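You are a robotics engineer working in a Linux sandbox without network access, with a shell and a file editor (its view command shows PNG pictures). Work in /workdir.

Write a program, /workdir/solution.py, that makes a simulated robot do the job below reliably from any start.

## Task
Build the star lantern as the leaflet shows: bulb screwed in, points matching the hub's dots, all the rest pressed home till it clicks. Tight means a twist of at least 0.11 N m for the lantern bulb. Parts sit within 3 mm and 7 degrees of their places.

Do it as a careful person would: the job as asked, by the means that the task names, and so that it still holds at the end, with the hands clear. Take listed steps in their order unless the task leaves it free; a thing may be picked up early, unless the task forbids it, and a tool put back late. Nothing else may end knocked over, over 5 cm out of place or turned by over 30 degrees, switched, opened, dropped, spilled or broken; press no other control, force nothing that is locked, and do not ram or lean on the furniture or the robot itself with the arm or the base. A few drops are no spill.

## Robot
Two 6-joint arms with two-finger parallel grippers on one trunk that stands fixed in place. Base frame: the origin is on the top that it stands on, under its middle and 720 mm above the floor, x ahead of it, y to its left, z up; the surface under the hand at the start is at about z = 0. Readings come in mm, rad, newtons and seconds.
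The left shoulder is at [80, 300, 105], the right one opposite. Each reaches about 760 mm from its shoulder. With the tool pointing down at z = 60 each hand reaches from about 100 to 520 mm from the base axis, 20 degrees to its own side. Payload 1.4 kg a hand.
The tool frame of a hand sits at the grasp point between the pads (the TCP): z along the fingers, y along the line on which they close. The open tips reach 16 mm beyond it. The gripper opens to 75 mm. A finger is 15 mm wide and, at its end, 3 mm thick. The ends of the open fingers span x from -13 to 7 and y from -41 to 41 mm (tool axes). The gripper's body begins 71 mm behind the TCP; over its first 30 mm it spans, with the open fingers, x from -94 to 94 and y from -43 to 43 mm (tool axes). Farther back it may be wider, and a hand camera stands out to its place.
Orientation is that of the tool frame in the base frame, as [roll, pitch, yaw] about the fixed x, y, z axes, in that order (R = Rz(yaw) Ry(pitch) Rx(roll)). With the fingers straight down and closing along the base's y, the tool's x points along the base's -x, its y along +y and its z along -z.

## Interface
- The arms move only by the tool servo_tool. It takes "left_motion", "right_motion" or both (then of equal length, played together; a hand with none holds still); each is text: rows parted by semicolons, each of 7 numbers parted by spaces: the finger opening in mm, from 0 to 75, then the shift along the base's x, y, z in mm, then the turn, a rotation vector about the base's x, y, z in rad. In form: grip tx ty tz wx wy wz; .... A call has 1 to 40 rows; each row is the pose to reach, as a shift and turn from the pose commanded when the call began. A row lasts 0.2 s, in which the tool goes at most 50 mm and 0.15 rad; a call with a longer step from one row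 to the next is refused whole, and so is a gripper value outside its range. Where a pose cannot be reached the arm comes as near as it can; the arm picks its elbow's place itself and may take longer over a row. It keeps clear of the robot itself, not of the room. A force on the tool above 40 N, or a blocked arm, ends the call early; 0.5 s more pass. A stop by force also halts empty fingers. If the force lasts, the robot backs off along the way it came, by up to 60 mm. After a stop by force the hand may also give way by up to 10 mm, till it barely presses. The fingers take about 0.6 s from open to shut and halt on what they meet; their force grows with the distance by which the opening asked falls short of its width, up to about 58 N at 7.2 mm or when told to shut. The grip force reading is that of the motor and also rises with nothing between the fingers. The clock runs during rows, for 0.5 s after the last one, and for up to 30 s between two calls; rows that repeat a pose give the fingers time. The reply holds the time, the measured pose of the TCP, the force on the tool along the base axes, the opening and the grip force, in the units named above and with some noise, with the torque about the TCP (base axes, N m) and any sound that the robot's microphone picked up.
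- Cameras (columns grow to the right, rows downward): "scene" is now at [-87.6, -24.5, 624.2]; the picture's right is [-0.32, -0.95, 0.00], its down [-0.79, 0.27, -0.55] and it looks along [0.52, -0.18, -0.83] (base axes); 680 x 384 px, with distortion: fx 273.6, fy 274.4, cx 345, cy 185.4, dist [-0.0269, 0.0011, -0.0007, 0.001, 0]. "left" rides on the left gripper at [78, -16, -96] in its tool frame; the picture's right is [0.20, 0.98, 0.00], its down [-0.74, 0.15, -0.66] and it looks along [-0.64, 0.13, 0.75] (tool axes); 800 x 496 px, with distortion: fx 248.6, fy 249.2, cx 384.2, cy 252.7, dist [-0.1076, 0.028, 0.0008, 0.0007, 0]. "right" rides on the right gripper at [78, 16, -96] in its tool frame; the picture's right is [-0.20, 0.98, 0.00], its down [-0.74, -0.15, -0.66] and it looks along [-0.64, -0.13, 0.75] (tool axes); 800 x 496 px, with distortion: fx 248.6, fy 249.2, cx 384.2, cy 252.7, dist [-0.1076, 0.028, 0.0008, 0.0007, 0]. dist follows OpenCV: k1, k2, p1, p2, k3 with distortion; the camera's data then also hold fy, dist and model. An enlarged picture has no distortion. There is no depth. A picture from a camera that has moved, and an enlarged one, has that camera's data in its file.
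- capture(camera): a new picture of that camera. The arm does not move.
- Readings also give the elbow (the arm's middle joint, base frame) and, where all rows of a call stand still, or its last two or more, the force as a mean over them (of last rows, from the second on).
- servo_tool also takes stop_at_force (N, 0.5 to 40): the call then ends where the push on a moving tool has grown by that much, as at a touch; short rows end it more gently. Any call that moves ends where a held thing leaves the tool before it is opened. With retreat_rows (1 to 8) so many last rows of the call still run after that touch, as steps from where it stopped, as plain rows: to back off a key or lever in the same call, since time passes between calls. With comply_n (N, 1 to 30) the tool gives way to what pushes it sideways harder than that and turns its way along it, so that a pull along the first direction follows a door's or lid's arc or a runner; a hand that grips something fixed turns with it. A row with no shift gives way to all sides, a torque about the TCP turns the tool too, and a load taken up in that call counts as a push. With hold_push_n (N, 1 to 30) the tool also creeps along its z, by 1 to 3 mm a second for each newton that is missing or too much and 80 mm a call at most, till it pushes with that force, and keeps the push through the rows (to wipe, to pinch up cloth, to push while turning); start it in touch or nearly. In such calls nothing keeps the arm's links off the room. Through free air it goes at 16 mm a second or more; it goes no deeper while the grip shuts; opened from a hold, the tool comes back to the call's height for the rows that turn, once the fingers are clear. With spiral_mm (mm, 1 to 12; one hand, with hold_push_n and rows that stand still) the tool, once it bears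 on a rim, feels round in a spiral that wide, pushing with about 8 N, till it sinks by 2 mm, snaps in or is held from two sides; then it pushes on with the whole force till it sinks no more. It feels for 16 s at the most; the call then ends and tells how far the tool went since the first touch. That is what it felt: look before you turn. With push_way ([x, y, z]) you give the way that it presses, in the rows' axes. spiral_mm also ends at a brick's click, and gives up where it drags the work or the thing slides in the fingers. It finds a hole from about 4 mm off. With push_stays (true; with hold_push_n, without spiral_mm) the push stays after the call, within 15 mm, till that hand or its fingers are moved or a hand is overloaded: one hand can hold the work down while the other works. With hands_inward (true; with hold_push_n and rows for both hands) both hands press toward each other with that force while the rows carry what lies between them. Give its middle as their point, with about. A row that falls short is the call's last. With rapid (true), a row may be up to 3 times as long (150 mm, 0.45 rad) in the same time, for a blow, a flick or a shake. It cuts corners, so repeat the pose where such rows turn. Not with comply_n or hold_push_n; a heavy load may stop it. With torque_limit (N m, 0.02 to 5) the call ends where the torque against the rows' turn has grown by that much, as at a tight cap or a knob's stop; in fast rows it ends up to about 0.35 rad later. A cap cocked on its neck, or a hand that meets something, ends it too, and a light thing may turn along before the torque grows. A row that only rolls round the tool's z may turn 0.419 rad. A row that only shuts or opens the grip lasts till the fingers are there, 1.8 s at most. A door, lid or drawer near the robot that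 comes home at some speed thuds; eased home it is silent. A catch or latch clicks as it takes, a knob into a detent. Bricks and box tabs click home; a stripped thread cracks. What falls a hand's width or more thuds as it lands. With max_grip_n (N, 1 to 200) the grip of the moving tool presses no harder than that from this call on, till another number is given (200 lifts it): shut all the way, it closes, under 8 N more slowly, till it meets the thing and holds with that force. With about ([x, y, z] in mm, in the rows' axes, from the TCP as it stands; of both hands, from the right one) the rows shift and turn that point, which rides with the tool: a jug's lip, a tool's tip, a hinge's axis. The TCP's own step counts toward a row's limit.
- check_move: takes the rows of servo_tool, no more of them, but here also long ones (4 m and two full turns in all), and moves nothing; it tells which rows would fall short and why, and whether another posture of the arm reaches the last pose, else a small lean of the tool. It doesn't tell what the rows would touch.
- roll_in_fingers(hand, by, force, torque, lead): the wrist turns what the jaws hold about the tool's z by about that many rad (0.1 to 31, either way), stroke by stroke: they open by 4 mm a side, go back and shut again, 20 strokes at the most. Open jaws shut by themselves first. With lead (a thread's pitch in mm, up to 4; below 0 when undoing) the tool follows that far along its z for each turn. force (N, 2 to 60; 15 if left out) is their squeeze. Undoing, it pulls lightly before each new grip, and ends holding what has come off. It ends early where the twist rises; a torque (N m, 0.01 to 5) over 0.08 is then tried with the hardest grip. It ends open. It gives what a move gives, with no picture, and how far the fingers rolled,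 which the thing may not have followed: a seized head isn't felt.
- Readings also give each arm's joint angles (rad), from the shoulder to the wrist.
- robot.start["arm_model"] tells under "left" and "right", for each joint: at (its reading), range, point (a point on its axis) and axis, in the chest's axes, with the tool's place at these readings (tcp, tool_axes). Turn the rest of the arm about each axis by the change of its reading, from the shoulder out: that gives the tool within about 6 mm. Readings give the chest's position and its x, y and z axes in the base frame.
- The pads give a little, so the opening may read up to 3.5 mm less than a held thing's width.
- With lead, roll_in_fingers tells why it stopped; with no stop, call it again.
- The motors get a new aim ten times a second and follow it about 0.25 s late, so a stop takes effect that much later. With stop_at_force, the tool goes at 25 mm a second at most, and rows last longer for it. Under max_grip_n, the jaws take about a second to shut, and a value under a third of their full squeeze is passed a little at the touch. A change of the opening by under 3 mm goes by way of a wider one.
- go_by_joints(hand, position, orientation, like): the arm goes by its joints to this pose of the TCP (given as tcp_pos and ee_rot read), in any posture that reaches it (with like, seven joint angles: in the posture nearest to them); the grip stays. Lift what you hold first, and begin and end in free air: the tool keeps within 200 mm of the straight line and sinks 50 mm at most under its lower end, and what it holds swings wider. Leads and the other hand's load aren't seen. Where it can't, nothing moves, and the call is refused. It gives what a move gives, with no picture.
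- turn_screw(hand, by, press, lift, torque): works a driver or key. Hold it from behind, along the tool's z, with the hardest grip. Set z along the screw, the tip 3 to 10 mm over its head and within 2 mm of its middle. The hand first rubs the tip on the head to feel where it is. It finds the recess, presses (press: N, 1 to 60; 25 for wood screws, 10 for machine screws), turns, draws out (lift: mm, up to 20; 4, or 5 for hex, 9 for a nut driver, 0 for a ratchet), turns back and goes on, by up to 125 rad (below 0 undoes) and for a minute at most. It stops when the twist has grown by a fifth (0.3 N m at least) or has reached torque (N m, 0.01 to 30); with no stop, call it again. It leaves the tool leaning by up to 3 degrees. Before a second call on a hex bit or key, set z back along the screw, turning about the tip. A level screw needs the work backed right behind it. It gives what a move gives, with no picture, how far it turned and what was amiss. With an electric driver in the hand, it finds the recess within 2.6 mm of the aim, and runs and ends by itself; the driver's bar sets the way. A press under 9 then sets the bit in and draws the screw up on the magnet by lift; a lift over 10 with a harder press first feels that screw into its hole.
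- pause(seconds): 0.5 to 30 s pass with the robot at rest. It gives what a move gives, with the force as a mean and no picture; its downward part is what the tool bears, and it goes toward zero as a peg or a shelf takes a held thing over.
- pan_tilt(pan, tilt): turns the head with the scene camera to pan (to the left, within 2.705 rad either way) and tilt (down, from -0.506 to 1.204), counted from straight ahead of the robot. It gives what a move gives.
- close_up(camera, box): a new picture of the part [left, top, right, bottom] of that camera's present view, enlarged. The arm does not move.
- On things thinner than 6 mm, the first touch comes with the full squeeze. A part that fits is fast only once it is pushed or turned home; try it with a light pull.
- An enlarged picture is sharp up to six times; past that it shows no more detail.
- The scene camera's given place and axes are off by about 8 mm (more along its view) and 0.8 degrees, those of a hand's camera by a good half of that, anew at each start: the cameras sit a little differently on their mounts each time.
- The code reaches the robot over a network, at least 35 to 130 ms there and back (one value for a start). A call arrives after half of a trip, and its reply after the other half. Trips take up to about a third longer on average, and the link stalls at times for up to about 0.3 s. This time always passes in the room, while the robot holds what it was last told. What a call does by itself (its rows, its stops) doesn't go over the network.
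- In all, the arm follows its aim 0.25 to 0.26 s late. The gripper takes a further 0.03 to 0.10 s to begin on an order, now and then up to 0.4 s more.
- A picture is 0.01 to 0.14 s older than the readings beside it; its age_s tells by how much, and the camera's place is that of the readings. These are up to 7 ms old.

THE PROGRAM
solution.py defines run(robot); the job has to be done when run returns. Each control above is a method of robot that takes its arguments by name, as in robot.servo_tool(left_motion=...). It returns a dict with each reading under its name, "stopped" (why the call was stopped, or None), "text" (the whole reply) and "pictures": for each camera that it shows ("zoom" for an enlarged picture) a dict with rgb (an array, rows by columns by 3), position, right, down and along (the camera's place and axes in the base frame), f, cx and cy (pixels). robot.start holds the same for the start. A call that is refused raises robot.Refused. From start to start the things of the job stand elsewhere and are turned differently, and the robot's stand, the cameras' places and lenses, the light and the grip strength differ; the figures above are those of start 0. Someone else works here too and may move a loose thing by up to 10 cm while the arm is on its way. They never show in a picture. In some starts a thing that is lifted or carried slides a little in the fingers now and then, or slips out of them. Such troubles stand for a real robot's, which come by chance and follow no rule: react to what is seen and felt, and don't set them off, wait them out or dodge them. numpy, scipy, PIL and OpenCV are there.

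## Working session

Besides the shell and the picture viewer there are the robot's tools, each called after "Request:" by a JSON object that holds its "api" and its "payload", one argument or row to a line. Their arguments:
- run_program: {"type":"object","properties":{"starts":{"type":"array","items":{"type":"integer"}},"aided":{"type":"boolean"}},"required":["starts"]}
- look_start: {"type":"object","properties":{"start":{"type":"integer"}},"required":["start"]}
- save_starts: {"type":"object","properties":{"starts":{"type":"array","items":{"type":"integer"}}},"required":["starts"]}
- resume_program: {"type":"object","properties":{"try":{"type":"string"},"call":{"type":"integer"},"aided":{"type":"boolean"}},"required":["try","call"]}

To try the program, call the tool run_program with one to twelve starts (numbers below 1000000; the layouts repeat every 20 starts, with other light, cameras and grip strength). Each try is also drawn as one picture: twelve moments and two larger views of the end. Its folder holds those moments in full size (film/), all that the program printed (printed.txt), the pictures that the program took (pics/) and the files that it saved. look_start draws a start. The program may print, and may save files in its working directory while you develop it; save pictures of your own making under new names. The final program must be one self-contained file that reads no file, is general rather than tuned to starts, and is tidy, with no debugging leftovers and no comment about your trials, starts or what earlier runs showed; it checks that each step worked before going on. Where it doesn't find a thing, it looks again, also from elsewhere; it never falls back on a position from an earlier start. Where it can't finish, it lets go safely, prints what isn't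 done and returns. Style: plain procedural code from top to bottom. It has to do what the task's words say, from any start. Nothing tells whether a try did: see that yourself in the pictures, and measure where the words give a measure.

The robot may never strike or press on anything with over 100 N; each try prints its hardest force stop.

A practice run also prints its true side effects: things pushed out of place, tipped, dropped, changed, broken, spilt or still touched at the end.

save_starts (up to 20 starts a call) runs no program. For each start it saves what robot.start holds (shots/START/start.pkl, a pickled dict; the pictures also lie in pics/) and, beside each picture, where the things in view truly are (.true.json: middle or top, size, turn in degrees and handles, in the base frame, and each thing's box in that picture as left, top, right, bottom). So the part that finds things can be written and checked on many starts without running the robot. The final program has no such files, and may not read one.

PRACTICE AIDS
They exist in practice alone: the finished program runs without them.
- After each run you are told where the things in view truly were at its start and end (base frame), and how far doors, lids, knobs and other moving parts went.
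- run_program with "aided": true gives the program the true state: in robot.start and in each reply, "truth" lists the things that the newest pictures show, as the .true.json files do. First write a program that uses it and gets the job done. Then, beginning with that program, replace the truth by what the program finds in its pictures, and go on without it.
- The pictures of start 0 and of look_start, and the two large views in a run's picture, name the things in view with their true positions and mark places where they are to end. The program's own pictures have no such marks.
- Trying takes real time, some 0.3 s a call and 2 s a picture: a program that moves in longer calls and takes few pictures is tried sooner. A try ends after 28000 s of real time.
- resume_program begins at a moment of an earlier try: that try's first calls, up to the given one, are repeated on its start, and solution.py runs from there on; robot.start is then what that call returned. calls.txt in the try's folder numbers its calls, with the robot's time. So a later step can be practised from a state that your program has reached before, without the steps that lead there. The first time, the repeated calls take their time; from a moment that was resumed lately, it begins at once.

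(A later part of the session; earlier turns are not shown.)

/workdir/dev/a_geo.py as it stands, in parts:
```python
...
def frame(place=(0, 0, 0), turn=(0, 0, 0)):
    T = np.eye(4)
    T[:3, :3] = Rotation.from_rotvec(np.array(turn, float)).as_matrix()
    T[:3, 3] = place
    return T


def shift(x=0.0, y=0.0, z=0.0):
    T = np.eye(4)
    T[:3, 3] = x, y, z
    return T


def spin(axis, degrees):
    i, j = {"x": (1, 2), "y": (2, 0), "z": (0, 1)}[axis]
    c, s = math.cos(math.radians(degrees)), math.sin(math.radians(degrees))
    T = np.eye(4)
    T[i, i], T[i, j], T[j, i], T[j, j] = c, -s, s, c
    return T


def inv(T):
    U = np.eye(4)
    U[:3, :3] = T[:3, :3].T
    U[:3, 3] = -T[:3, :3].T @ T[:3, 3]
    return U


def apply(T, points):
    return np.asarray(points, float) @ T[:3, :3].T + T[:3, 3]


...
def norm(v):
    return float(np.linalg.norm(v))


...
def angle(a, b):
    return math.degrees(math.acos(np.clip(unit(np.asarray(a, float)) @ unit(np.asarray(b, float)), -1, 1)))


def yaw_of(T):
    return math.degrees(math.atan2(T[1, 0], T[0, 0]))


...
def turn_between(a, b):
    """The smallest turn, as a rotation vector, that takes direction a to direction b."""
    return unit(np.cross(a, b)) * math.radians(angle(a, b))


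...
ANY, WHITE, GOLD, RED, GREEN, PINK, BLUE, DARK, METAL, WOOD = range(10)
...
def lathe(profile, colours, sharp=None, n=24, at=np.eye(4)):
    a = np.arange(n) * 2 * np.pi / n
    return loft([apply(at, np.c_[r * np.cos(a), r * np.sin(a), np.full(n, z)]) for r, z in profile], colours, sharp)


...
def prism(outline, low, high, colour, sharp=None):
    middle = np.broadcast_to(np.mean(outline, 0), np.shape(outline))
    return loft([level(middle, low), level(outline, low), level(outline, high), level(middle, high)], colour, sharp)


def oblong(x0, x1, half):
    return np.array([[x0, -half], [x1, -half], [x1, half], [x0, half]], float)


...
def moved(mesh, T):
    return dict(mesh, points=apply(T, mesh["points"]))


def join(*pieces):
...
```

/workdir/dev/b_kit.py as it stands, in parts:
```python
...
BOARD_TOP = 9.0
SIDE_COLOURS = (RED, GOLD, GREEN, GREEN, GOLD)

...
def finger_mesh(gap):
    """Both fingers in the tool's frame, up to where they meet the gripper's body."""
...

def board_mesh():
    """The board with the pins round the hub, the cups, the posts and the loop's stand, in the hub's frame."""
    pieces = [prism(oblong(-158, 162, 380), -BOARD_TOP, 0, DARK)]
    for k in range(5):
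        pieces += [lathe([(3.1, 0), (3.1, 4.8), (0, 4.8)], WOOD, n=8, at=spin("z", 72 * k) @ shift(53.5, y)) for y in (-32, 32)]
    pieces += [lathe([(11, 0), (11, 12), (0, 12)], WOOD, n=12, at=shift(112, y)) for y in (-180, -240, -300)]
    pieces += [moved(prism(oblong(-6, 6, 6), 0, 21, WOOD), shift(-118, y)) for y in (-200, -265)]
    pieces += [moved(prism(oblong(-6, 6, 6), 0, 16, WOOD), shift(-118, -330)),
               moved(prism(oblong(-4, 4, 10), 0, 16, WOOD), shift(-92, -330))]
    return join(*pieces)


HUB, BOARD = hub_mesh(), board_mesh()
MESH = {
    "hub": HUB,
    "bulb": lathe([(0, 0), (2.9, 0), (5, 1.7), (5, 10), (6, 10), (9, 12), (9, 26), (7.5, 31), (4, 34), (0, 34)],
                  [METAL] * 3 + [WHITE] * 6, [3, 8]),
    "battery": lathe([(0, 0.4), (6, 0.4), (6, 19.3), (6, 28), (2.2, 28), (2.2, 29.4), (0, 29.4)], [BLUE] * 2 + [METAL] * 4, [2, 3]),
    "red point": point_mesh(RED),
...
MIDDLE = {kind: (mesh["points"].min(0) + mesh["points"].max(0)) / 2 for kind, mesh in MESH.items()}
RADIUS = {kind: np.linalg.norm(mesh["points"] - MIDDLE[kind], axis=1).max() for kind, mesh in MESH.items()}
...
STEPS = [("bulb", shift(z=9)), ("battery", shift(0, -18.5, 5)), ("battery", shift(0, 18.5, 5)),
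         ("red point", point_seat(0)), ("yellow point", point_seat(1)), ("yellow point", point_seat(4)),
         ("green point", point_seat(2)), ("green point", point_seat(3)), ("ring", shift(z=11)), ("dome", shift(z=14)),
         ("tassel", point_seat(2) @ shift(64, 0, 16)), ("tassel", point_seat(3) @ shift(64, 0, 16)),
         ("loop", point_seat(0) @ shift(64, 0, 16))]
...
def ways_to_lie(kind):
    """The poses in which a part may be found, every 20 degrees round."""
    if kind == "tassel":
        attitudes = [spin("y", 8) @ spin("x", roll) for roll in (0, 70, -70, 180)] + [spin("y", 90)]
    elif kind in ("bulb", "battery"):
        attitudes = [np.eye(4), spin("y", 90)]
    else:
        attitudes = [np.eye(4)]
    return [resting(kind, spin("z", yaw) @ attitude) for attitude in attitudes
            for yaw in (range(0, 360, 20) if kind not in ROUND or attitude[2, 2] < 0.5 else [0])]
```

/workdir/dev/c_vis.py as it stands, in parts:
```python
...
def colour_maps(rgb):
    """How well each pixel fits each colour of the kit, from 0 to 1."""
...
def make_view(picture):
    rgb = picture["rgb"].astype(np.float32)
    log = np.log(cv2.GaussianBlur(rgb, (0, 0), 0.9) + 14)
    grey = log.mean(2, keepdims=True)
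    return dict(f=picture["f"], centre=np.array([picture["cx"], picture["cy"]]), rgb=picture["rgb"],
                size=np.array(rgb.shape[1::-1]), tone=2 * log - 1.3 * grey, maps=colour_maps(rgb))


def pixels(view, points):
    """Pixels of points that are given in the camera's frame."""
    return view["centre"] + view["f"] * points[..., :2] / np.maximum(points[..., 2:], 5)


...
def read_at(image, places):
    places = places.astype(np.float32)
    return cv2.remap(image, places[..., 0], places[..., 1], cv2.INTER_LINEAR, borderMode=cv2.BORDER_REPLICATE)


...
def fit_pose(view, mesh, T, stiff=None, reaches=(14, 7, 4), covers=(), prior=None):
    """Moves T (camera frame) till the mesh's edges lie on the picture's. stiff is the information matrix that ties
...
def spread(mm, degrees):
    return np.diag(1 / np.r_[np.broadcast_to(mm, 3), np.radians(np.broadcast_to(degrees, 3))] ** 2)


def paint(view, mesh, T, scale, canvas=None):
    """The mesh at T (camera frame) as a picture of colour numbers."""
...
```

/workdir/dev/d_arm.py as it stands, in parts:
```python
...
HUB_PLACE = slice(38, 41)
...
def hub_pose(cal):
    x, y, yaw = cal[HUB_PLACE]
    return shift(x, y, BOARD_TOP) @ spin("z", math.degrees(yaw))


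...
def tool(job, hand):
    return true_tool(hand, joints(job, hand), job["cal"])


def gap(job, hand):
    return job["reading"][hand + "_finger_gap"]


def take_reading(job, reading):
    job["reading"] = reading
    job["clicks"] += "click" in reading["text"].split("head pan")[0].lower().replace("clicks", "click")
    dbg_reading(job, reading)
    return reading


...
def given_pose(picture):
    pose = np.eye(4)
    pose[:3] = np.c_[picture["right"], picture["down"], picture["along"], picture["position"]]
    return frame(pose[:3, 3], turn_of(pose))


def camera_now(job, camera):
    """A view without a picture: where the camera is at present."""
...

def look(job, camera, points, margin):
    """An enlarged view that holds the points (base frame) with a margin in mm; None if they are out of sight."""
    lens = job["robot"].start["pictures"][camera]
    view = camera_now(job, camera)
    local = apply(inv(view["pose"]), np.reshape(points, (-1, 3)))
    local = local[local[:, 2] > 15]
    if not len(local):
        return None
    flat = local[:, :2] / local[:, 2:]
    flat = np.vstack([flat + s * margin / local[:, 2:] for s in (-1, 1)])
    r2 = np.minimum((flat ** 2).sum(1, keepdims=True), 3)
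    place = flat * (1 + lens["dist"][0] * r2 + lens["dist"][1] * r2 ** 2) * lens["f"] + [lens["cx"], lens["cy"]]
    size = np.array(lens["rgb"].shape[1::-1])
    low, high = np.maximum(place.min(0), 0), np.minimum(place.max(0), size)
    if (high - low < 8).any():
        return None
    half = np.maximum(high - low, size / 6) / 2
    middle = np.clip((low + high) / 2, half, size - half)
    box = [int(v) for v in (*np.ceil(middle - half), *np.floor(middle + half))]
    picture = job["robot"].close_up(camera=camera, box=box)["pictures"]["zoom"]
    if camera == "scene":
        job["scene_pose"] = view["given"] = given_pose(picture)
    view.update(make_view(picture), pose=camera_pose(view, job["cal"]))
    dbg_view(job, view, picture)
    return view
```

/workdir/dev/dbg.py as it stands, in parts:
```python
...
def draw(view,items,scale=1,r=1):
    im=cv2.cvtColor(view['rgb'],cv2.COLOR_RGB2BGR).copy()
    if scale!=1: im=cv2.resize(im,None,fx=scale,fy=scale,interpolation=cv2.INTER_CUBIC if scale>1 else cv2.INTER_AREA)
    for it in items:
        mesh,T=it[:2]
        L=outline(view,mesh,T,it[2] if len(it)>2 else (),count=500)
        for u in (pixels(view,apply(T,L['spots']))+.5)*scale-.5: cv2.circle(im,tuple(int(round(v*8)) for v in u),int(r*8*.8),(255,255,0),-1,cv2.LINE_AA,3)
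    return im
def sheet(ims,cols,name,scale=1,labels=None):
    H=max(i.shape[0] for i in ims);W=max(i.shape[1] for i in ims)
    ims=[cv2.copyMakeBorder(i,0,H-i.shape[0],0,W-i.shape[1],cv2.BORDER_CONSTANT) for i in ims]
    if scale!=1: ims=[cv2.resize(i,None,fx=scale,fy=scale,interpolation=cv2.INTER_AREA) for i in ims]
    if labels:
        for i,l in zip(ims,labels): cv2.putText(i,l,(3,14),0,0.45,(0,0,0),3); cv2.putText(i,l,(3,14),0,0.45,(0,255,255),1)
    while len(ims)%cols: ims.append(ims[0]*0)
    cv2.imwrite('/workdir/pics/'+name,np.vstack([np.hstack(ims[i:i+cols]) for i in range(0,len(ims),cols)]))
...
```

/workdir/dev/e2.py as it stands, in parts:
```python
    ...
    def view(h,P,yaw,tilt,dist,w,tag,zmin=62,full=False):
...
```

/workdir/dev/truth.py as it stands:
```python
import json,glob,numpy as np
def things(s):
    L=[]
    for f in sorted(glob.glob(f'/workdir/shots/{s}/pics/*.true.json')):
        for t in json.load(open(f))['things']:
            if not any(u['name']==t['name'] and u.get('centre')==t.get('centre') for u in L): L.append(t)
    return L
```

View /workdir/pics/a.png

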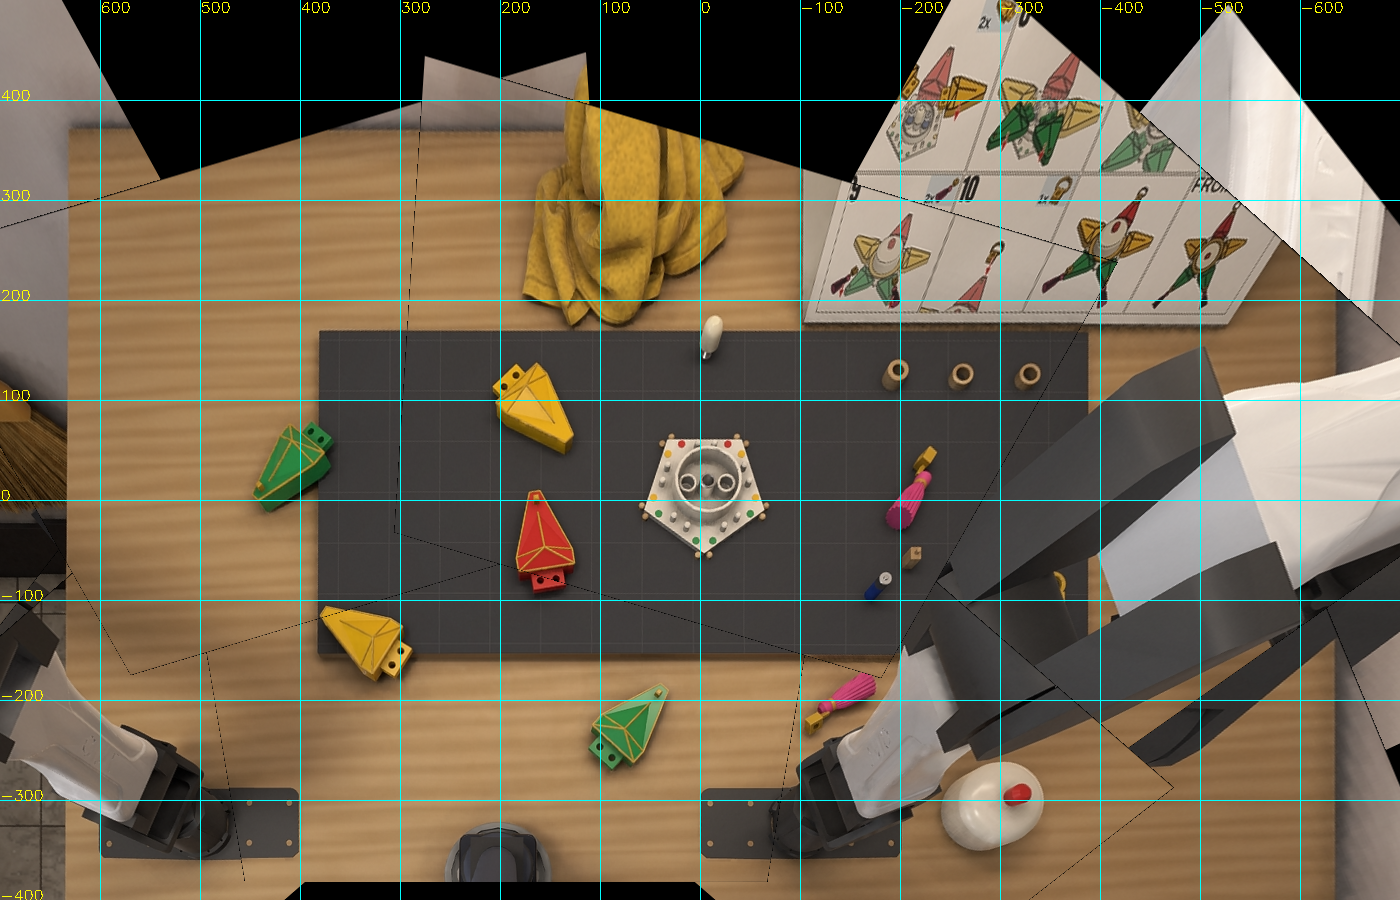

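View /workdir/pics/b.png

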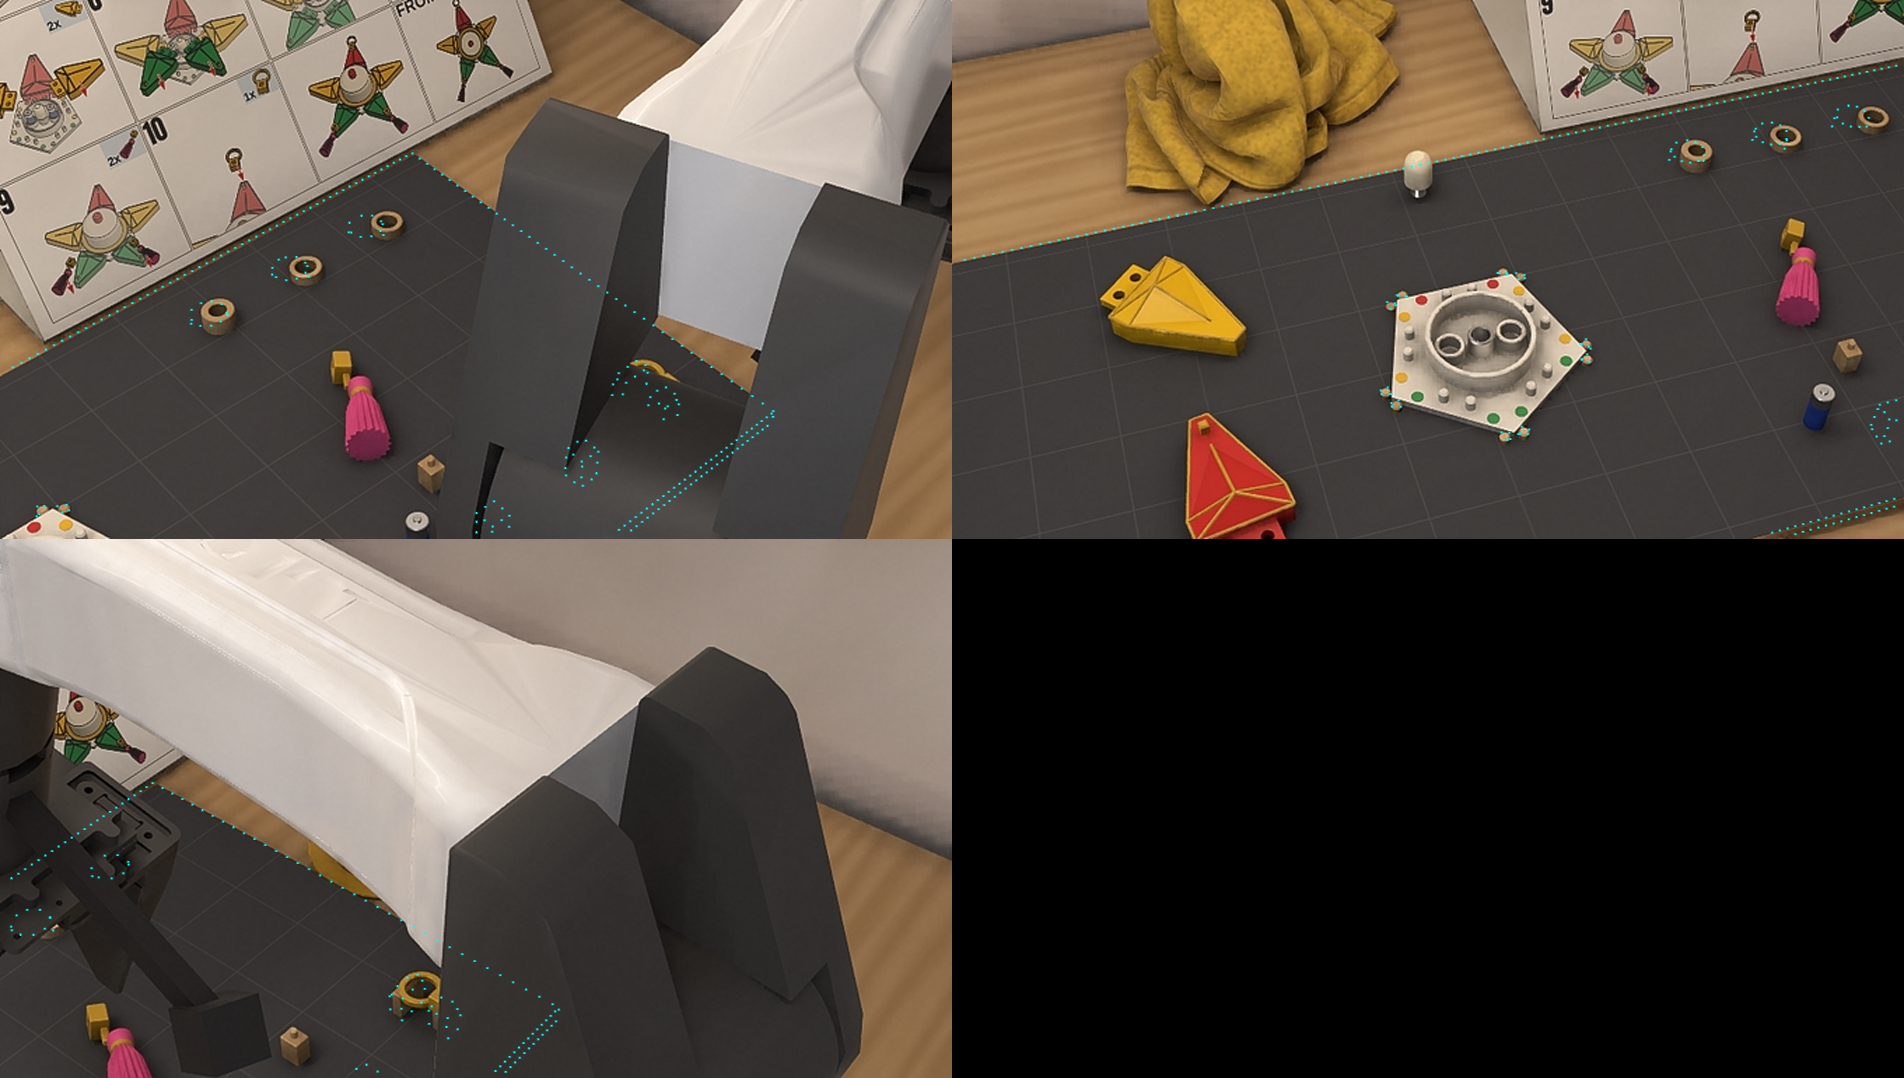

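```bash
cd /workdir/dev; python3 - <<'E'
s=open('b_kit.py').read()
a=s.index('def board_mesh'); b=s.index('HUB, BOARD = ')
s=s[:a]+'''def board_mesh():
    """The board with the pins round the hub, its cups and its posts, in the hub's frame."""
    pieces = [prism(oblong(-158, 162, 380), -BOARD_TOP, 0, DARK)]
    for k in range(5):
        pieces += [lathe([(3.1, 0), (3.1, 4.8), (0, 4.8)], WOOD, n=8, at=spin("z", 72 * k) @ shift(53.5, y)) for y in (-32, 32)]
    pieces += [lathe([(10, 0), (10, high), (0, high)], WOOD, n=12, at=shift(110, y)) for y, high in ((-190, 12), (-255, 8), (-320, 8))]
    pieces += [moved(prism(oblong(-6, 6, 6), 0, 19, WOOD), shift(-70, y)) for y in (-200, -265)]
    pieces.append(moved(prism(oblong(-17, 17, 6), 0, 15, WOOD), shift(-107, -330)))
    return join(*pieces)


'''+s[b:]
s=s.replace('''    elif kind in ("bulb", "battery"):
        attitudes''','''    elif kind in ("bulb", "battery"):
        attitudes''')
open('b_kit.py','w').write(s)
E
cat > e_find.py <<'E'
from d_arm import *
# ---------------------------------------------------------------- finding things

KEY_COLOUR = {"hub": WHITE, "dome": WHITE, "ring": GOLD, "red point": RED, "green point": GREEN, "yellow point": GOLD,
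              "tassel": PINK, "loop": GOLD, "battery": BLUE, "bulb": WHITE}
BLOB_SIZE = {"hub": 36, "dome": 26, "ring": 32, "red point": 17, "green point": 17, "yellow point": 17, "tassel": 9,
             "loop": 8, "battery": 5, "bulb": 7}
WAYS = {kind: ways_to_lie(kind) for kind in MESH}


def middle_of(kind, pose):
    return apply(pose, MIDDLE[kind])


def ground_at(job, place):
    x, y, _ = apply(inv(hub_pose(job["cal"])), place)
    return BOARD_TOP if job["hub_found"] is False or (abs(x - 2) < 160 and abs(y) < 380) else 0.0


def placed_meshes(job, but=None):
    """Meshes and poses (base frame) of the hub and of the known parts that no hand holds."""
    things = [(MESH[part["kind"]], pose_of(job, part)) for part in job["parts"] if part is not but and part["state"] != "held"]
    return things + [(HUB, hub_pose(job["cal"]))] * job["hub_found"]


def pose_of(job, part):
    """A loose part's pose is kept in the base frame, a held one's in the tool's and a mounted one's in the hub's."""
    if part["state"] == "held":
        return tool(job, part["hand"]) @ part["pose"]
    return hub_pose(job["cal"]) @ part["pose"] if part["state"] == "mounted" else part["pose"]


def finger_cover(job, view):
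    if view["camera"] == "scene":
        return []
    return [(finger_mesh(gap(job, view["camera"])), tool(job, view["camera"]))]


def refit(view, mesh, pose, mm, degrees, covers=(), reaches=(14, 7, 4), axes=np.eye(4), about=(0, 0, 0)):
    """Fits a mesh near a pose (base frame). mm and degrees tell how far its point `about` may be off along the axes."""
    to_camera = inv(view["pose"])
    R = axes[:3, :3].T @ pose[:3, :3]
    A = np.block([[R, R @ np.cross(np.eye(3), about).T], [np.zeros((3, 3)), R]])
    T, quality, known = fit_pose(view, mesh, to_camera @ pose, A.T @ spread(mm, degrees) @ A, reaches,
                                 [(other, to_camera @ U) for other, U in covers])
    dbg_fit(view, mesh, T, covers, quality)
    return view["pose"] @ T, quality, known


def match(view, kind, poses, reach, covers=(), level=True):
    """Slides the part's coloured outline, in each of the poses, over the picture by up to reach mm.
    Gives scores and poses, the best first. With level the poses keep their height, else their distance."""
    local = apply(inv(view["pose"]), middle_of(kind, poses[0]))
    if local[2] < 20:
        return []
    step, half = RADIUS[kind] / 26, 34
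    pad = math.ceil(reach / step)
    aim = frame(turn=turn_between([0, 0, 1], local))
    f = norm(local) / step
    small, wide = [dict(f=f, centre=np.full(2, n - 0.5), size=np.full(2, 2 * n)) for n in (half, half + pad)]
    grid = np.arange(2 * (half + pad)) - (half + pad - 0.5)
    path = pixels(view, apply(aim, np.stack([*np.meshgrid(grid, grid), np.full((len(grid),) * 2, f)], -1))).astype(np.float32)
    to_camera = inv(view["pose"] @ aim)
    seen = ((path >= 0) & (path < view["size"])).all(-1)
    for other, U in covers:
        seen &= paint(wide, other, to_camera @ U, 1) == 0
    maps = {colour: np.where(seen, read_at(view["maps"][colour], path), np.float32(0.3))
            for colour in np.unique(MESH[kind]["colour"]) if colour not in (DARK, METAL)}
    results = []
    for pose in poses:
        labels = paint(small, MESH[kind], to_camera @ pose, 1)
        rim = (cv2.dilate(labels, np.ones((7, 7), np.uint8)) > 0) & (labels == 0)
        areas = {colour: max(1, np.count_nonzero(labels == colour)) for colour in maps}
        total = sum(area ** 0.7 for area in areas.values())
        score = sum(cv2.matchTemplate(maps[colour], ((labels == colour) / area - rim / max(1, rim.sum())).astype(np.float32),
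                                      cv2.TM_CCORR) * area ** 0.7 / total for colour, area in areas.items())
        row, column = np.unravel_index(score.argmax(), score.shape)
        middle, eye = middle_of(kind, pose), view["pose"][:3, 3]
        ray = apply(inv(to_camera), apply(to_camera, middle) + np.array([column - pad, row - pad, 0]) * step) - eye
        if level and ray[2] < -1:
            ray *= (middle[2] - eye[2]) / ray[2]
        results.append((float(score.max()), shift(*(eye + ray - middle)) @ pose))
    return sorted(results, key=lambda result: -result[0])


def laid_at(job, kind, place):
    raised = 16.0 if kind == "loop" and norm(apply(inv(hub_pose(job["cal"])), place)[:2] - [-107, -330]) < 30 else 0.0
    return [shift(place[0], place[1], ground_at(job, place) + raised) @ way for way in WAYS[kind]]


def fit_resting(job, view, kind, pose, covers, reaches=(14, 7, 4), lateral=8.0):
    standing = kind in ("bulb", "battery") and pose[2, 2] > 0.9
    tilt = 1.0 if standing or kind == "hub" else 25.0 if kind == "tassel" else 8.0
    return refit(view, MESH[kind], pose, (lateral, lateral, 3), (tilt, tilt, 2 if standing else 20), covers, reaches, about=MIDDLE[kind])


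def recognise(job, view, kind, place, reach, but=None):
    """Looks for a part that lies anyhow within reach of a place. Gives how sure that is, and the pose."""
    covers = finger_cover(job, view)
    best = 0.0, None
    guesses = match(view, kind, laid_at(job, kind, place), reach, covers)
    if guesses and abs(ground_at(job, middle_of(kind, guesses[0][1])) - ground_at(job, place)) > 1:
        guesses = match(view, kind, laid_at(job, kind, middle_of(kind, guesses[0][1])), 15, covers)
    pixel = view["f"] / norm(np.asarray(place) - view["pose"][:3, 3])
    reaches = [int(np.clip(pixel * RADIUS[kind] * share, least, 30)) for share, least in ((0.2, 6), (0.1, 5), (0.03, 4))]
    near = [(mesh, U) for mesh, U in placed_meshes(job, but) if 25 < norm(U[:3, 3] - place) < 120]
    for score, pose in guesses[:5 if kind in ("tassel", "hub") else 2]:
        if score > max(0.3, guesses[0][0] - 0.15):
            pose, quality, _ = fit_resting(job, view, kind, pose, covers + near, reaches)
            if quality > best[0] and norm(middle_of(kind, pose) - middle_of(kind, guesses[0][1])) < 25:
                best = quality, pose
    if best[1] is None:
        return best
    score = match(view, kind, [best[1]], 1, covers)
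    dbg_note("recognise", kind, "score %.2f %.2f quality %.2f" % (guesses[0][0], score[0][0], best[0]), middle_of(kind, best[1]).round(1))
    return math.sqrt(best[0] * max(0.0, score[0][0])), best[1]


def likely_places(job, view, kind, but=None):
    """Where the picture has unexplained patches of the part's colour and size."""
    spacing = max(2.0, BLOB_SIZE[kind] / 4)
    xs, ys = np.meshgrid(np.arange(-40, 780, spacing), np.arange(-800, 800, spacing), indexing="ij")
    grid = np.stack([xs, ys, np.full(xs.shape, 6 + MIDDLE[kind][2])], -1)
    local = apply(inv(view["pose"]), grid)
    taken = np.zeros(view["size"][::-1], np.uint8)
    for mesh, U in placed_meshes(job, but) + finger_cover(job, view):
        paint(view, mesh, inv(view["pose"]) @ U, 1, taken)
    colour = view["maps"][KEY_COLOUR[kind]] * (cv2.dilate(taken, np.ones((5, 5), np.uint8)) == 0)
    path = pixels(view, local)
    inside = ((path >= 0) & (path < view["size"])).all(-1) & (local[..., 2] > 20)
    top = read_at(colour, path) * inside
    near, far = [cv2.GaussianBlur(top, (0, 0), k * BLOB_SIZE[kind] / spacing) for k in (0.7, 1.6)]
    strength = near - far
    peaks = (strength >= cv2.dilate(strength, np.ones((7, 7)))) & (strength > 0.12)
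    places = grid[peaks][np.argsort(-strength[peaks])]
    if job["hub_found"]:
        places = [place for place in places if open_ground(apply(inv(hub_pose(job["cal"])), place))]
    return places[:8]


def open_ground(place):
    """Whether a part can lie at this place (hub's frame)."""
    x, y, _ = place
    return x < FAR_WALL and abs(y) < SIDE_WALL and not any(x0 + 8 < x and y0 + 8 < y < y1 - 8 for x0, y0, y1 in (LEAFLET, SHIRT))


def missing(job, kind):
    return sum(step == kind for step, _ in STEPS) - sum(part["kind"] == kind for part in job["parts"])


def find_in(job, view, kind, but=None):
    """Parts of a kind in a view that are not known yet, each checked in an enlarged picture."""
    guesses = [match(view, kind, laid_at(job, kind, place)[::2 if kind == "tassel" else 1], 0.5 * RADIUS[kind] + 5, finger_cover(job, view))
               for place in likely_places(job, view, kind, but)]
    for score, pose in sorted((guess[0] for guess in guesses if guess), key=lambda guess: -guess[0])[:4]:
        place = middle_of(kind, pose)
        known = [middle_of(part["kind"], pose_of(job, part)) for part in job["parts"] if part is not but and part["kind"] == kind]
        if score < 0.4 or any(norm(other - place) < 0.8 * RADIUS[kind] * (kind != "tassel") + 2 for other in known):
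            continue
        close = look(job, view["camera"], place, RADIUS[kind] + 15)
        sure, pose = recognise(job, close, kind, place, 12, but) if close else (0, None)
        if sure > 0.5 and all(norm(other - middle_of(kind, pose)) > 10 for other in known):
            yield pose


def take_stock(job, view):
    for kind in KEY_COLOUR:
        if view and missing(job, kind) > 0:
            for pose in find_in(job, view, kind):
                job["parts"].append(dict(kind=kind, pose=pose, state="loose"))
                if not missing(job, kind):
                    break


def scene_view(job, place, width):
    """Turns the head to a place and takes a view that is about so many mm wide there."""
    x, y, z = np.asarray(place, float) - [-85, 0, 625]
    take_reading(job, job["robot"].pan_tilt(pan=math.atan2(y, x), tilt=min(1.2, math.atan2(-z, math.hypot(x, y)))))
    job["scene_pose"] = given_pose(job["reading"]["pictures"]["scene"])
    across = job["scene_pose"][:3, 0] * 0.22 * width
    return look(job, "scene", [place - across, place + across], 0.28 * width)
E
python3 - <<'E'
s=open('/workdir/dev/b_kit.py').read()
s=s.replace('''SIDE_COLOURS =''','''FAR_WALL, SIDE_WALL = 372.0, 640.0
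LEAFLET, SHIRT = (174.0, -524.0, -98.0), (178.0, -30.0, 175.0)  # behind the board: near edge, right end, left end
SIDE_COLOURS =''')
open('/workdir/dev/b_kit.py','w').write(s)
import pickle
log=pickle.load(open('/workdir/runs/008_start12/log.pkl','rb'))
print(log[0][3].keys()); print(log[0][3]['text'])
E
ls ../runs/008_start12/pics
```

```text
dict_keys(['stopped', 'text', 'time', 'left_tcp_pos', 'left_ee_rot', 'left_ft_force', 'left_moment', 'left_finger_gap', 'left_grasp_force', 'left_joint angles', 'left_elbow', 'right_tcp_pos', 'right_ee_rot', 'right_ft_force', 'right_moment', 'right_finger_gap', 'right_grasp_force', 'right_joint angles', 'right_elbow', 'chest position', 'chest axes', 'head pan, tilt'])
time: 5.2
left_tcp_pos: [142.9, 507.7, 194.8]
left_ee_rot: [3.14, 0.284, -1.95]
left_ft_force: [1.5, 2.1, 2.7]
left_moment: [0.02, 0.01, 0.0]
left_finger_gap: 74.9
left_grasp_force: 0.0
left_joint angles: [-1.189, -0.237, 0.0, 1.742, 1.351, 1.573, 0.003]
left_elbow: [44.1, 260.9, 361.9]
right_tcp_pos: [141.7, -504.3, 194.6]
right_ee_rot: [3.142, 0.286, 1.94]
right_ft_force: [1.4, 0.2, -1.0]
right_moment: [-0.06, -0.02, -0.05]
right_finger_gap: 74.9
right_grasp_force: 0.1
right_joint angles: [-1.19, -0.251, 0.0, 1.752, 1.354, 1.573, 0.01]
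right_elbow: [43.1, -257.0, 360.9]
chest position: [0.1, -0.0, 104.9]
chest axes: [[1.0, 0.0, 0.0], [0.0, 1.0, 0.0], [0.0, 0.0, 1.0]]
head pan, tilt: [-0.714, 1.059]
000_left.json
000_left.png
000_right.json
000_right.png
000_scene.json
000_scene.png
004_zoom.json
004_zoom.png
006_zoom.json
006_zoom.png
008_zoom.json
008_zoom.png
011_zoom.json
011_zoom.png
013_zoom.json
013_zoom.png
015_zoom.json
015_zoom.png
017_zoom.json
017_zoom.png
021_zoom.json
021_zoom.png
023_zoom.json
023_zoom.png
026_zoom.json
026_zoom.png
028_zoom.json
028_zoom.png
```

```bash
cd /workdir/dev; python3 - <<'E'
s=open('d_arm.py').read()
a=s.index('def look(job')
s=s[:a]+'''def enlarge(job, camera, low, high):
    """A view of this box of the camera's picture, at most six times enlarged."""
    size = np.array(job["robot"].start["pictures"][camera]["rgb"].shape[1::-1])
    low, high = np.maximum(low, 0), np.minimum(high, size)
    if (high - low < 8).any():
        return None
    half = np.maximum(high - low, size / 6) / 2
    middle = np.clip((low + high) / 2, half, size - half)
    box = [int(v) for v in (*np.ceil(middle - half), *np.floor(middle + half))]
    picture = job["robot"].close_up(camera=camera, box=box)["pictures"]["zoom"]
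    if camera == "scene":
        job["scene_pose"] = given_pose(picture)
    view = dict(camera_now(job, camera), **make_view(picture))
    dbg_view(job, view, picture)
    return view


def look(job, camera, points, margin):
    """An enlarged view that holds the points (base frame) with a margin in mm; None if they are out of sight."""
    lens = job["robot"].start["pictures"][camera]
    local = apply(inv(camera_now(job, camera)["pose"]), np.reshape(points, (-1, 3)))
    local = local[local[:, 2] > 15]
    if not len(local):
        return None
    flat = local[:, :2] / local[:, 2:]
    flat = np.vstack([flat + s * margin / local[:, 2:] for s in (-1, 1)])
    r2 = np.minimum((flat ** 2).sum(1, keepdims=True), 3)
    place = flat * (1 + lens["dist"][0] * r2 + lens["dist"][1] * r2 ** 2) * lens["f"] + [lens["cx"], lens["cy"]]
    return enlarge(job, camera, place.min(0), place.max(0))


def scene_view(job, place, width):
    """Turns the head to a place and takes a view that is about so many mm wide there."""
    lens = job["robot"].start["pictures"]["scene"]
    x, y, z = sight = np.asarray(place, float) - [lens["position"][0], 0, lens["position"][2]]
    take_reading(job, job["robot"].pan_tilt(pan=math.atan2(y, x), tilt=min(1.2, math.atan2(-z, math.hypot(x, y)))))
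    half = np.array([0.5, 0.283]) * lens["f"] * width / norm(sight)
    return enlarge(job, "scene", [lens["cx"], lens["cy"]] - half, [lens["cx"], lens["cy"]] + half)
'''
open('d_arm.py','w').write(s)
s=open('e_find.py').read()
s=s[:s.index('def scene_view')].rstrip()+'\n'
open('e_find.py','w').write(s)
E
cat > t_find.py <<'E'
import pickle,time,builtins
builtins.dbg_fit=lambda *a:None
builtins.dbg_note=lambda *a:print('   ',*a)
import e_find
from e_find import *
from dbg import *
V,H=pickle.load(open('/tmp/v12.pkl','rb'))
cal=np.zeros(41); cal[HUB_PLACE]=383,-200,0
job=dict(cal=cal,parts=[],hub_found=False)
cur=[None]
e_find.look=lambda *a:cur[0]
for v in V: v['camera']='scene'
cur[0]=V[4]; t=time.time()
print([p.round(2) for p in find_in(job,V[4],'hub')],time.time()-t); job['hub_found']=True
ims=[]
for v in V[:9]:
    cur[0]=v; t=time.time(); take_stock(job,v); print(time.time()-t,len(job['parts']))
    ims.append(draw(v,[(m,inv(v['pose'])@U) for m,U in placed_meshes(job)],1,.6))
sheet(ims,3,'a.png',.95)
from truth import things
for t in things(12): print(t['name'],t.get('centre'),t.get('yaw'),t.get('tilt'))
for p in job['parts']: print(p['kind'],middle_of(p['kind'],p['pose']).round(),round(yaw_of(p['pose'])),round(angle(p['pose'][:3,2],[0,0,1])))
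E
python3 t_find.py
```

```text
    recognise hub score 0.80 0.79 quality 0.65 [ 377.8 -200.2   18.2]
    recognise hub score 0.43 0.43 quality 0.15 [ 593.5 -527.    19.3]
[array([[   1.  ,    0.  ,   -0.  ,  383.71],
       [  -0.  ,    1.  ,    0.  , -200.3 ],
       [   0.  ,   -0.  ,    1.  ,    8.05],
       [   0.  ,    0.  ,    0.  ,    1.  ]])] 0.6069111824035645
    recognise dome score 0.91 0.93 quality 0.98 [  71.2 -477.5   32.5]
    recognise green point score 0.50 0.51 quality 0.24 [ 156.4 -130.3   12.5]
    recognise tassel score 0.73 0.75 quality 0.76 [ 172.8 -326.8   16. ]
    recognise tassel score 0.59 0.41 quality 0.21 [ 168.5 -323.1   16.6]
    recognise battery score 0.88 0.88 quality 0.82 [ 284.5 -365.4   22.8]
    recognise bulb score 0.51 0.50 quality 0.42 [  73.  -362.6    9. ]
    recognise bulb score 0.48 0.48 quality 0.46 [ 177.1 -149.4    8.7]
    recognise bulb score 0.48 0.48 quality 0.53 [ 129.7 -105.3    8.4]
1.1480798721313477 4
    recognise green point score 0.54 0.54 quality 0.21 [ 155.7 -129.8   12. ]
    recognise yellow point score 0.86 0.87 quality 0.58 [234.4 132.9  23.4]
0.289125919342041 5
    recognise green point score 0.50 0.63 quality 0.37 [410.5 208.3  12.8]
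0.222459077835083 5
    recognise tassel score 0.74 0.76 quality 0.63 [ 360.2 -390.5   45.5]
0.5706212520599365 6
    recognise yellow point score 0.89 0.92 quality 0.61 [457.4 -36.4  22.3]
0.27086400985717773 7
    recognise green point score 0.51 0.64 quality 0.39 [410.  208.2  12.4]
0.3006880283355713 7
0.12562847137451172 7
0.10259151458740234 7
    recognise loop score 0.44 0.42 quality 0.45 [ 277.9 -527.    29.1]
0.15291094779968262 7
red star point [328.0, -41.0, 22.0] -81.0 0
yellow star point [457.0, -36.0, 22.0] 134.0 0
yellow star point [235.0, 131.0, 22.0] -32.0 0
green star point [406.0, 206.0, 17.0] 44.0 15
green star point [155.0, -130.0, 13.0] -132.0 0
lantern bulb [520.0, -202.0, 26.0] 69.0 0
short battery [283.0, -364.0, 24.0] 57.0 0
short battery [292.0, -619.0, 15.0] 151.0 0
locking ring [394.0, -631.0, 10.0] -57.0 0
lantern dome [72.0, -478.0, 30.0] -116.0 0
tassel [382.0, -404.0, 18.0] 83.0 81
tassel [176.0, -331.0, 9.0] -140.0 63
hanging loop [276.0, -530.0, 30.0] -90.0 0
lantern hub [377.0, -200.0, 19.0] -90.0 0
black project board [385.0, -200.0, 15.0] -90.0 0
small yellow t-shirt [656.0, -121.0, 32.0] None None
dome [  71. -477.   33.] -2 1
tassel [ 173. -327.   16.] -61 64
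battery [ 284. -365.   23.] 0 0
bulb [ 130. -105.    8.] -119 105
yellow point [234. 133.  23.] 58 2
tassel [ 360. -390.   45.] -88 91
yellow point [457. -36.  22.] -137 0
```

```bash
cd /workdir/dev; cat > t_maps.py <<'E'
import pickle
from dbg import *
V,H=pickle.load(open('/tmp/v12.pkl','rb'))
PAL=np.array([[0,0,0],[255,255,255],[0,200,255],[0,0,255],[0,200,0],[200,0,255],[255,80,0],[0,0,0],[0,0,0],[0,0,0]])
def cm(rgb):
    m=colour_maps(rgb.astype(np.float32)); return np.clip(np.einsum('chw,ck->hwk',m,PAL),0,255).astype(np.uint8)
if __name__=='__main__':
    sheet([f(V[i]['rgb']) for i in (0,4) for f in (lambda r:r[...,::-1].copy(),cm)],2,'b.png',1.3)
    for i,(x,y) in ((0,(190,265)),(0,(205,290)),(0,(200,260)),(0,(10,215)),(4,(333,125)),(4,(200,340)),(4,(370,215)),(0,(300,220)),(0,(250,250))):
        p=V[i]['rgb'][y-1:y+2,x-1:x+2].mean((0,1)).astype(np.float32); print(p.round(),cv2.cvtColor(p[None,None],cv2.COLOR_RGB2HSV).round(2))
E
python3 t_maps.py
```

```text
[130. 173. 120.] [[[109.23   0.31 173.22]]]
[ 46. 124.  61.] [[[131.2    0.63 124.44]]]
[125. 154. 102.] [[[ 93.94   0.34 153.89]]]
[129.  66.  28.] [[[ 22.28   0.78 128.78]]]
[154. 141. 119.] [[[ 38.41   0.23 153.78]]]
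[193.  48.  35.] [[[  4.61   0.82 193.11]]]
[115. 105.  93.] [[[ 32.42   0.19 115.22]]]
[171. 133.  89.] [[[ 31.83   0.48 171.11]]]
[180. 142.  99.] [[[ 32.14   0.45 180.  ]]]
```

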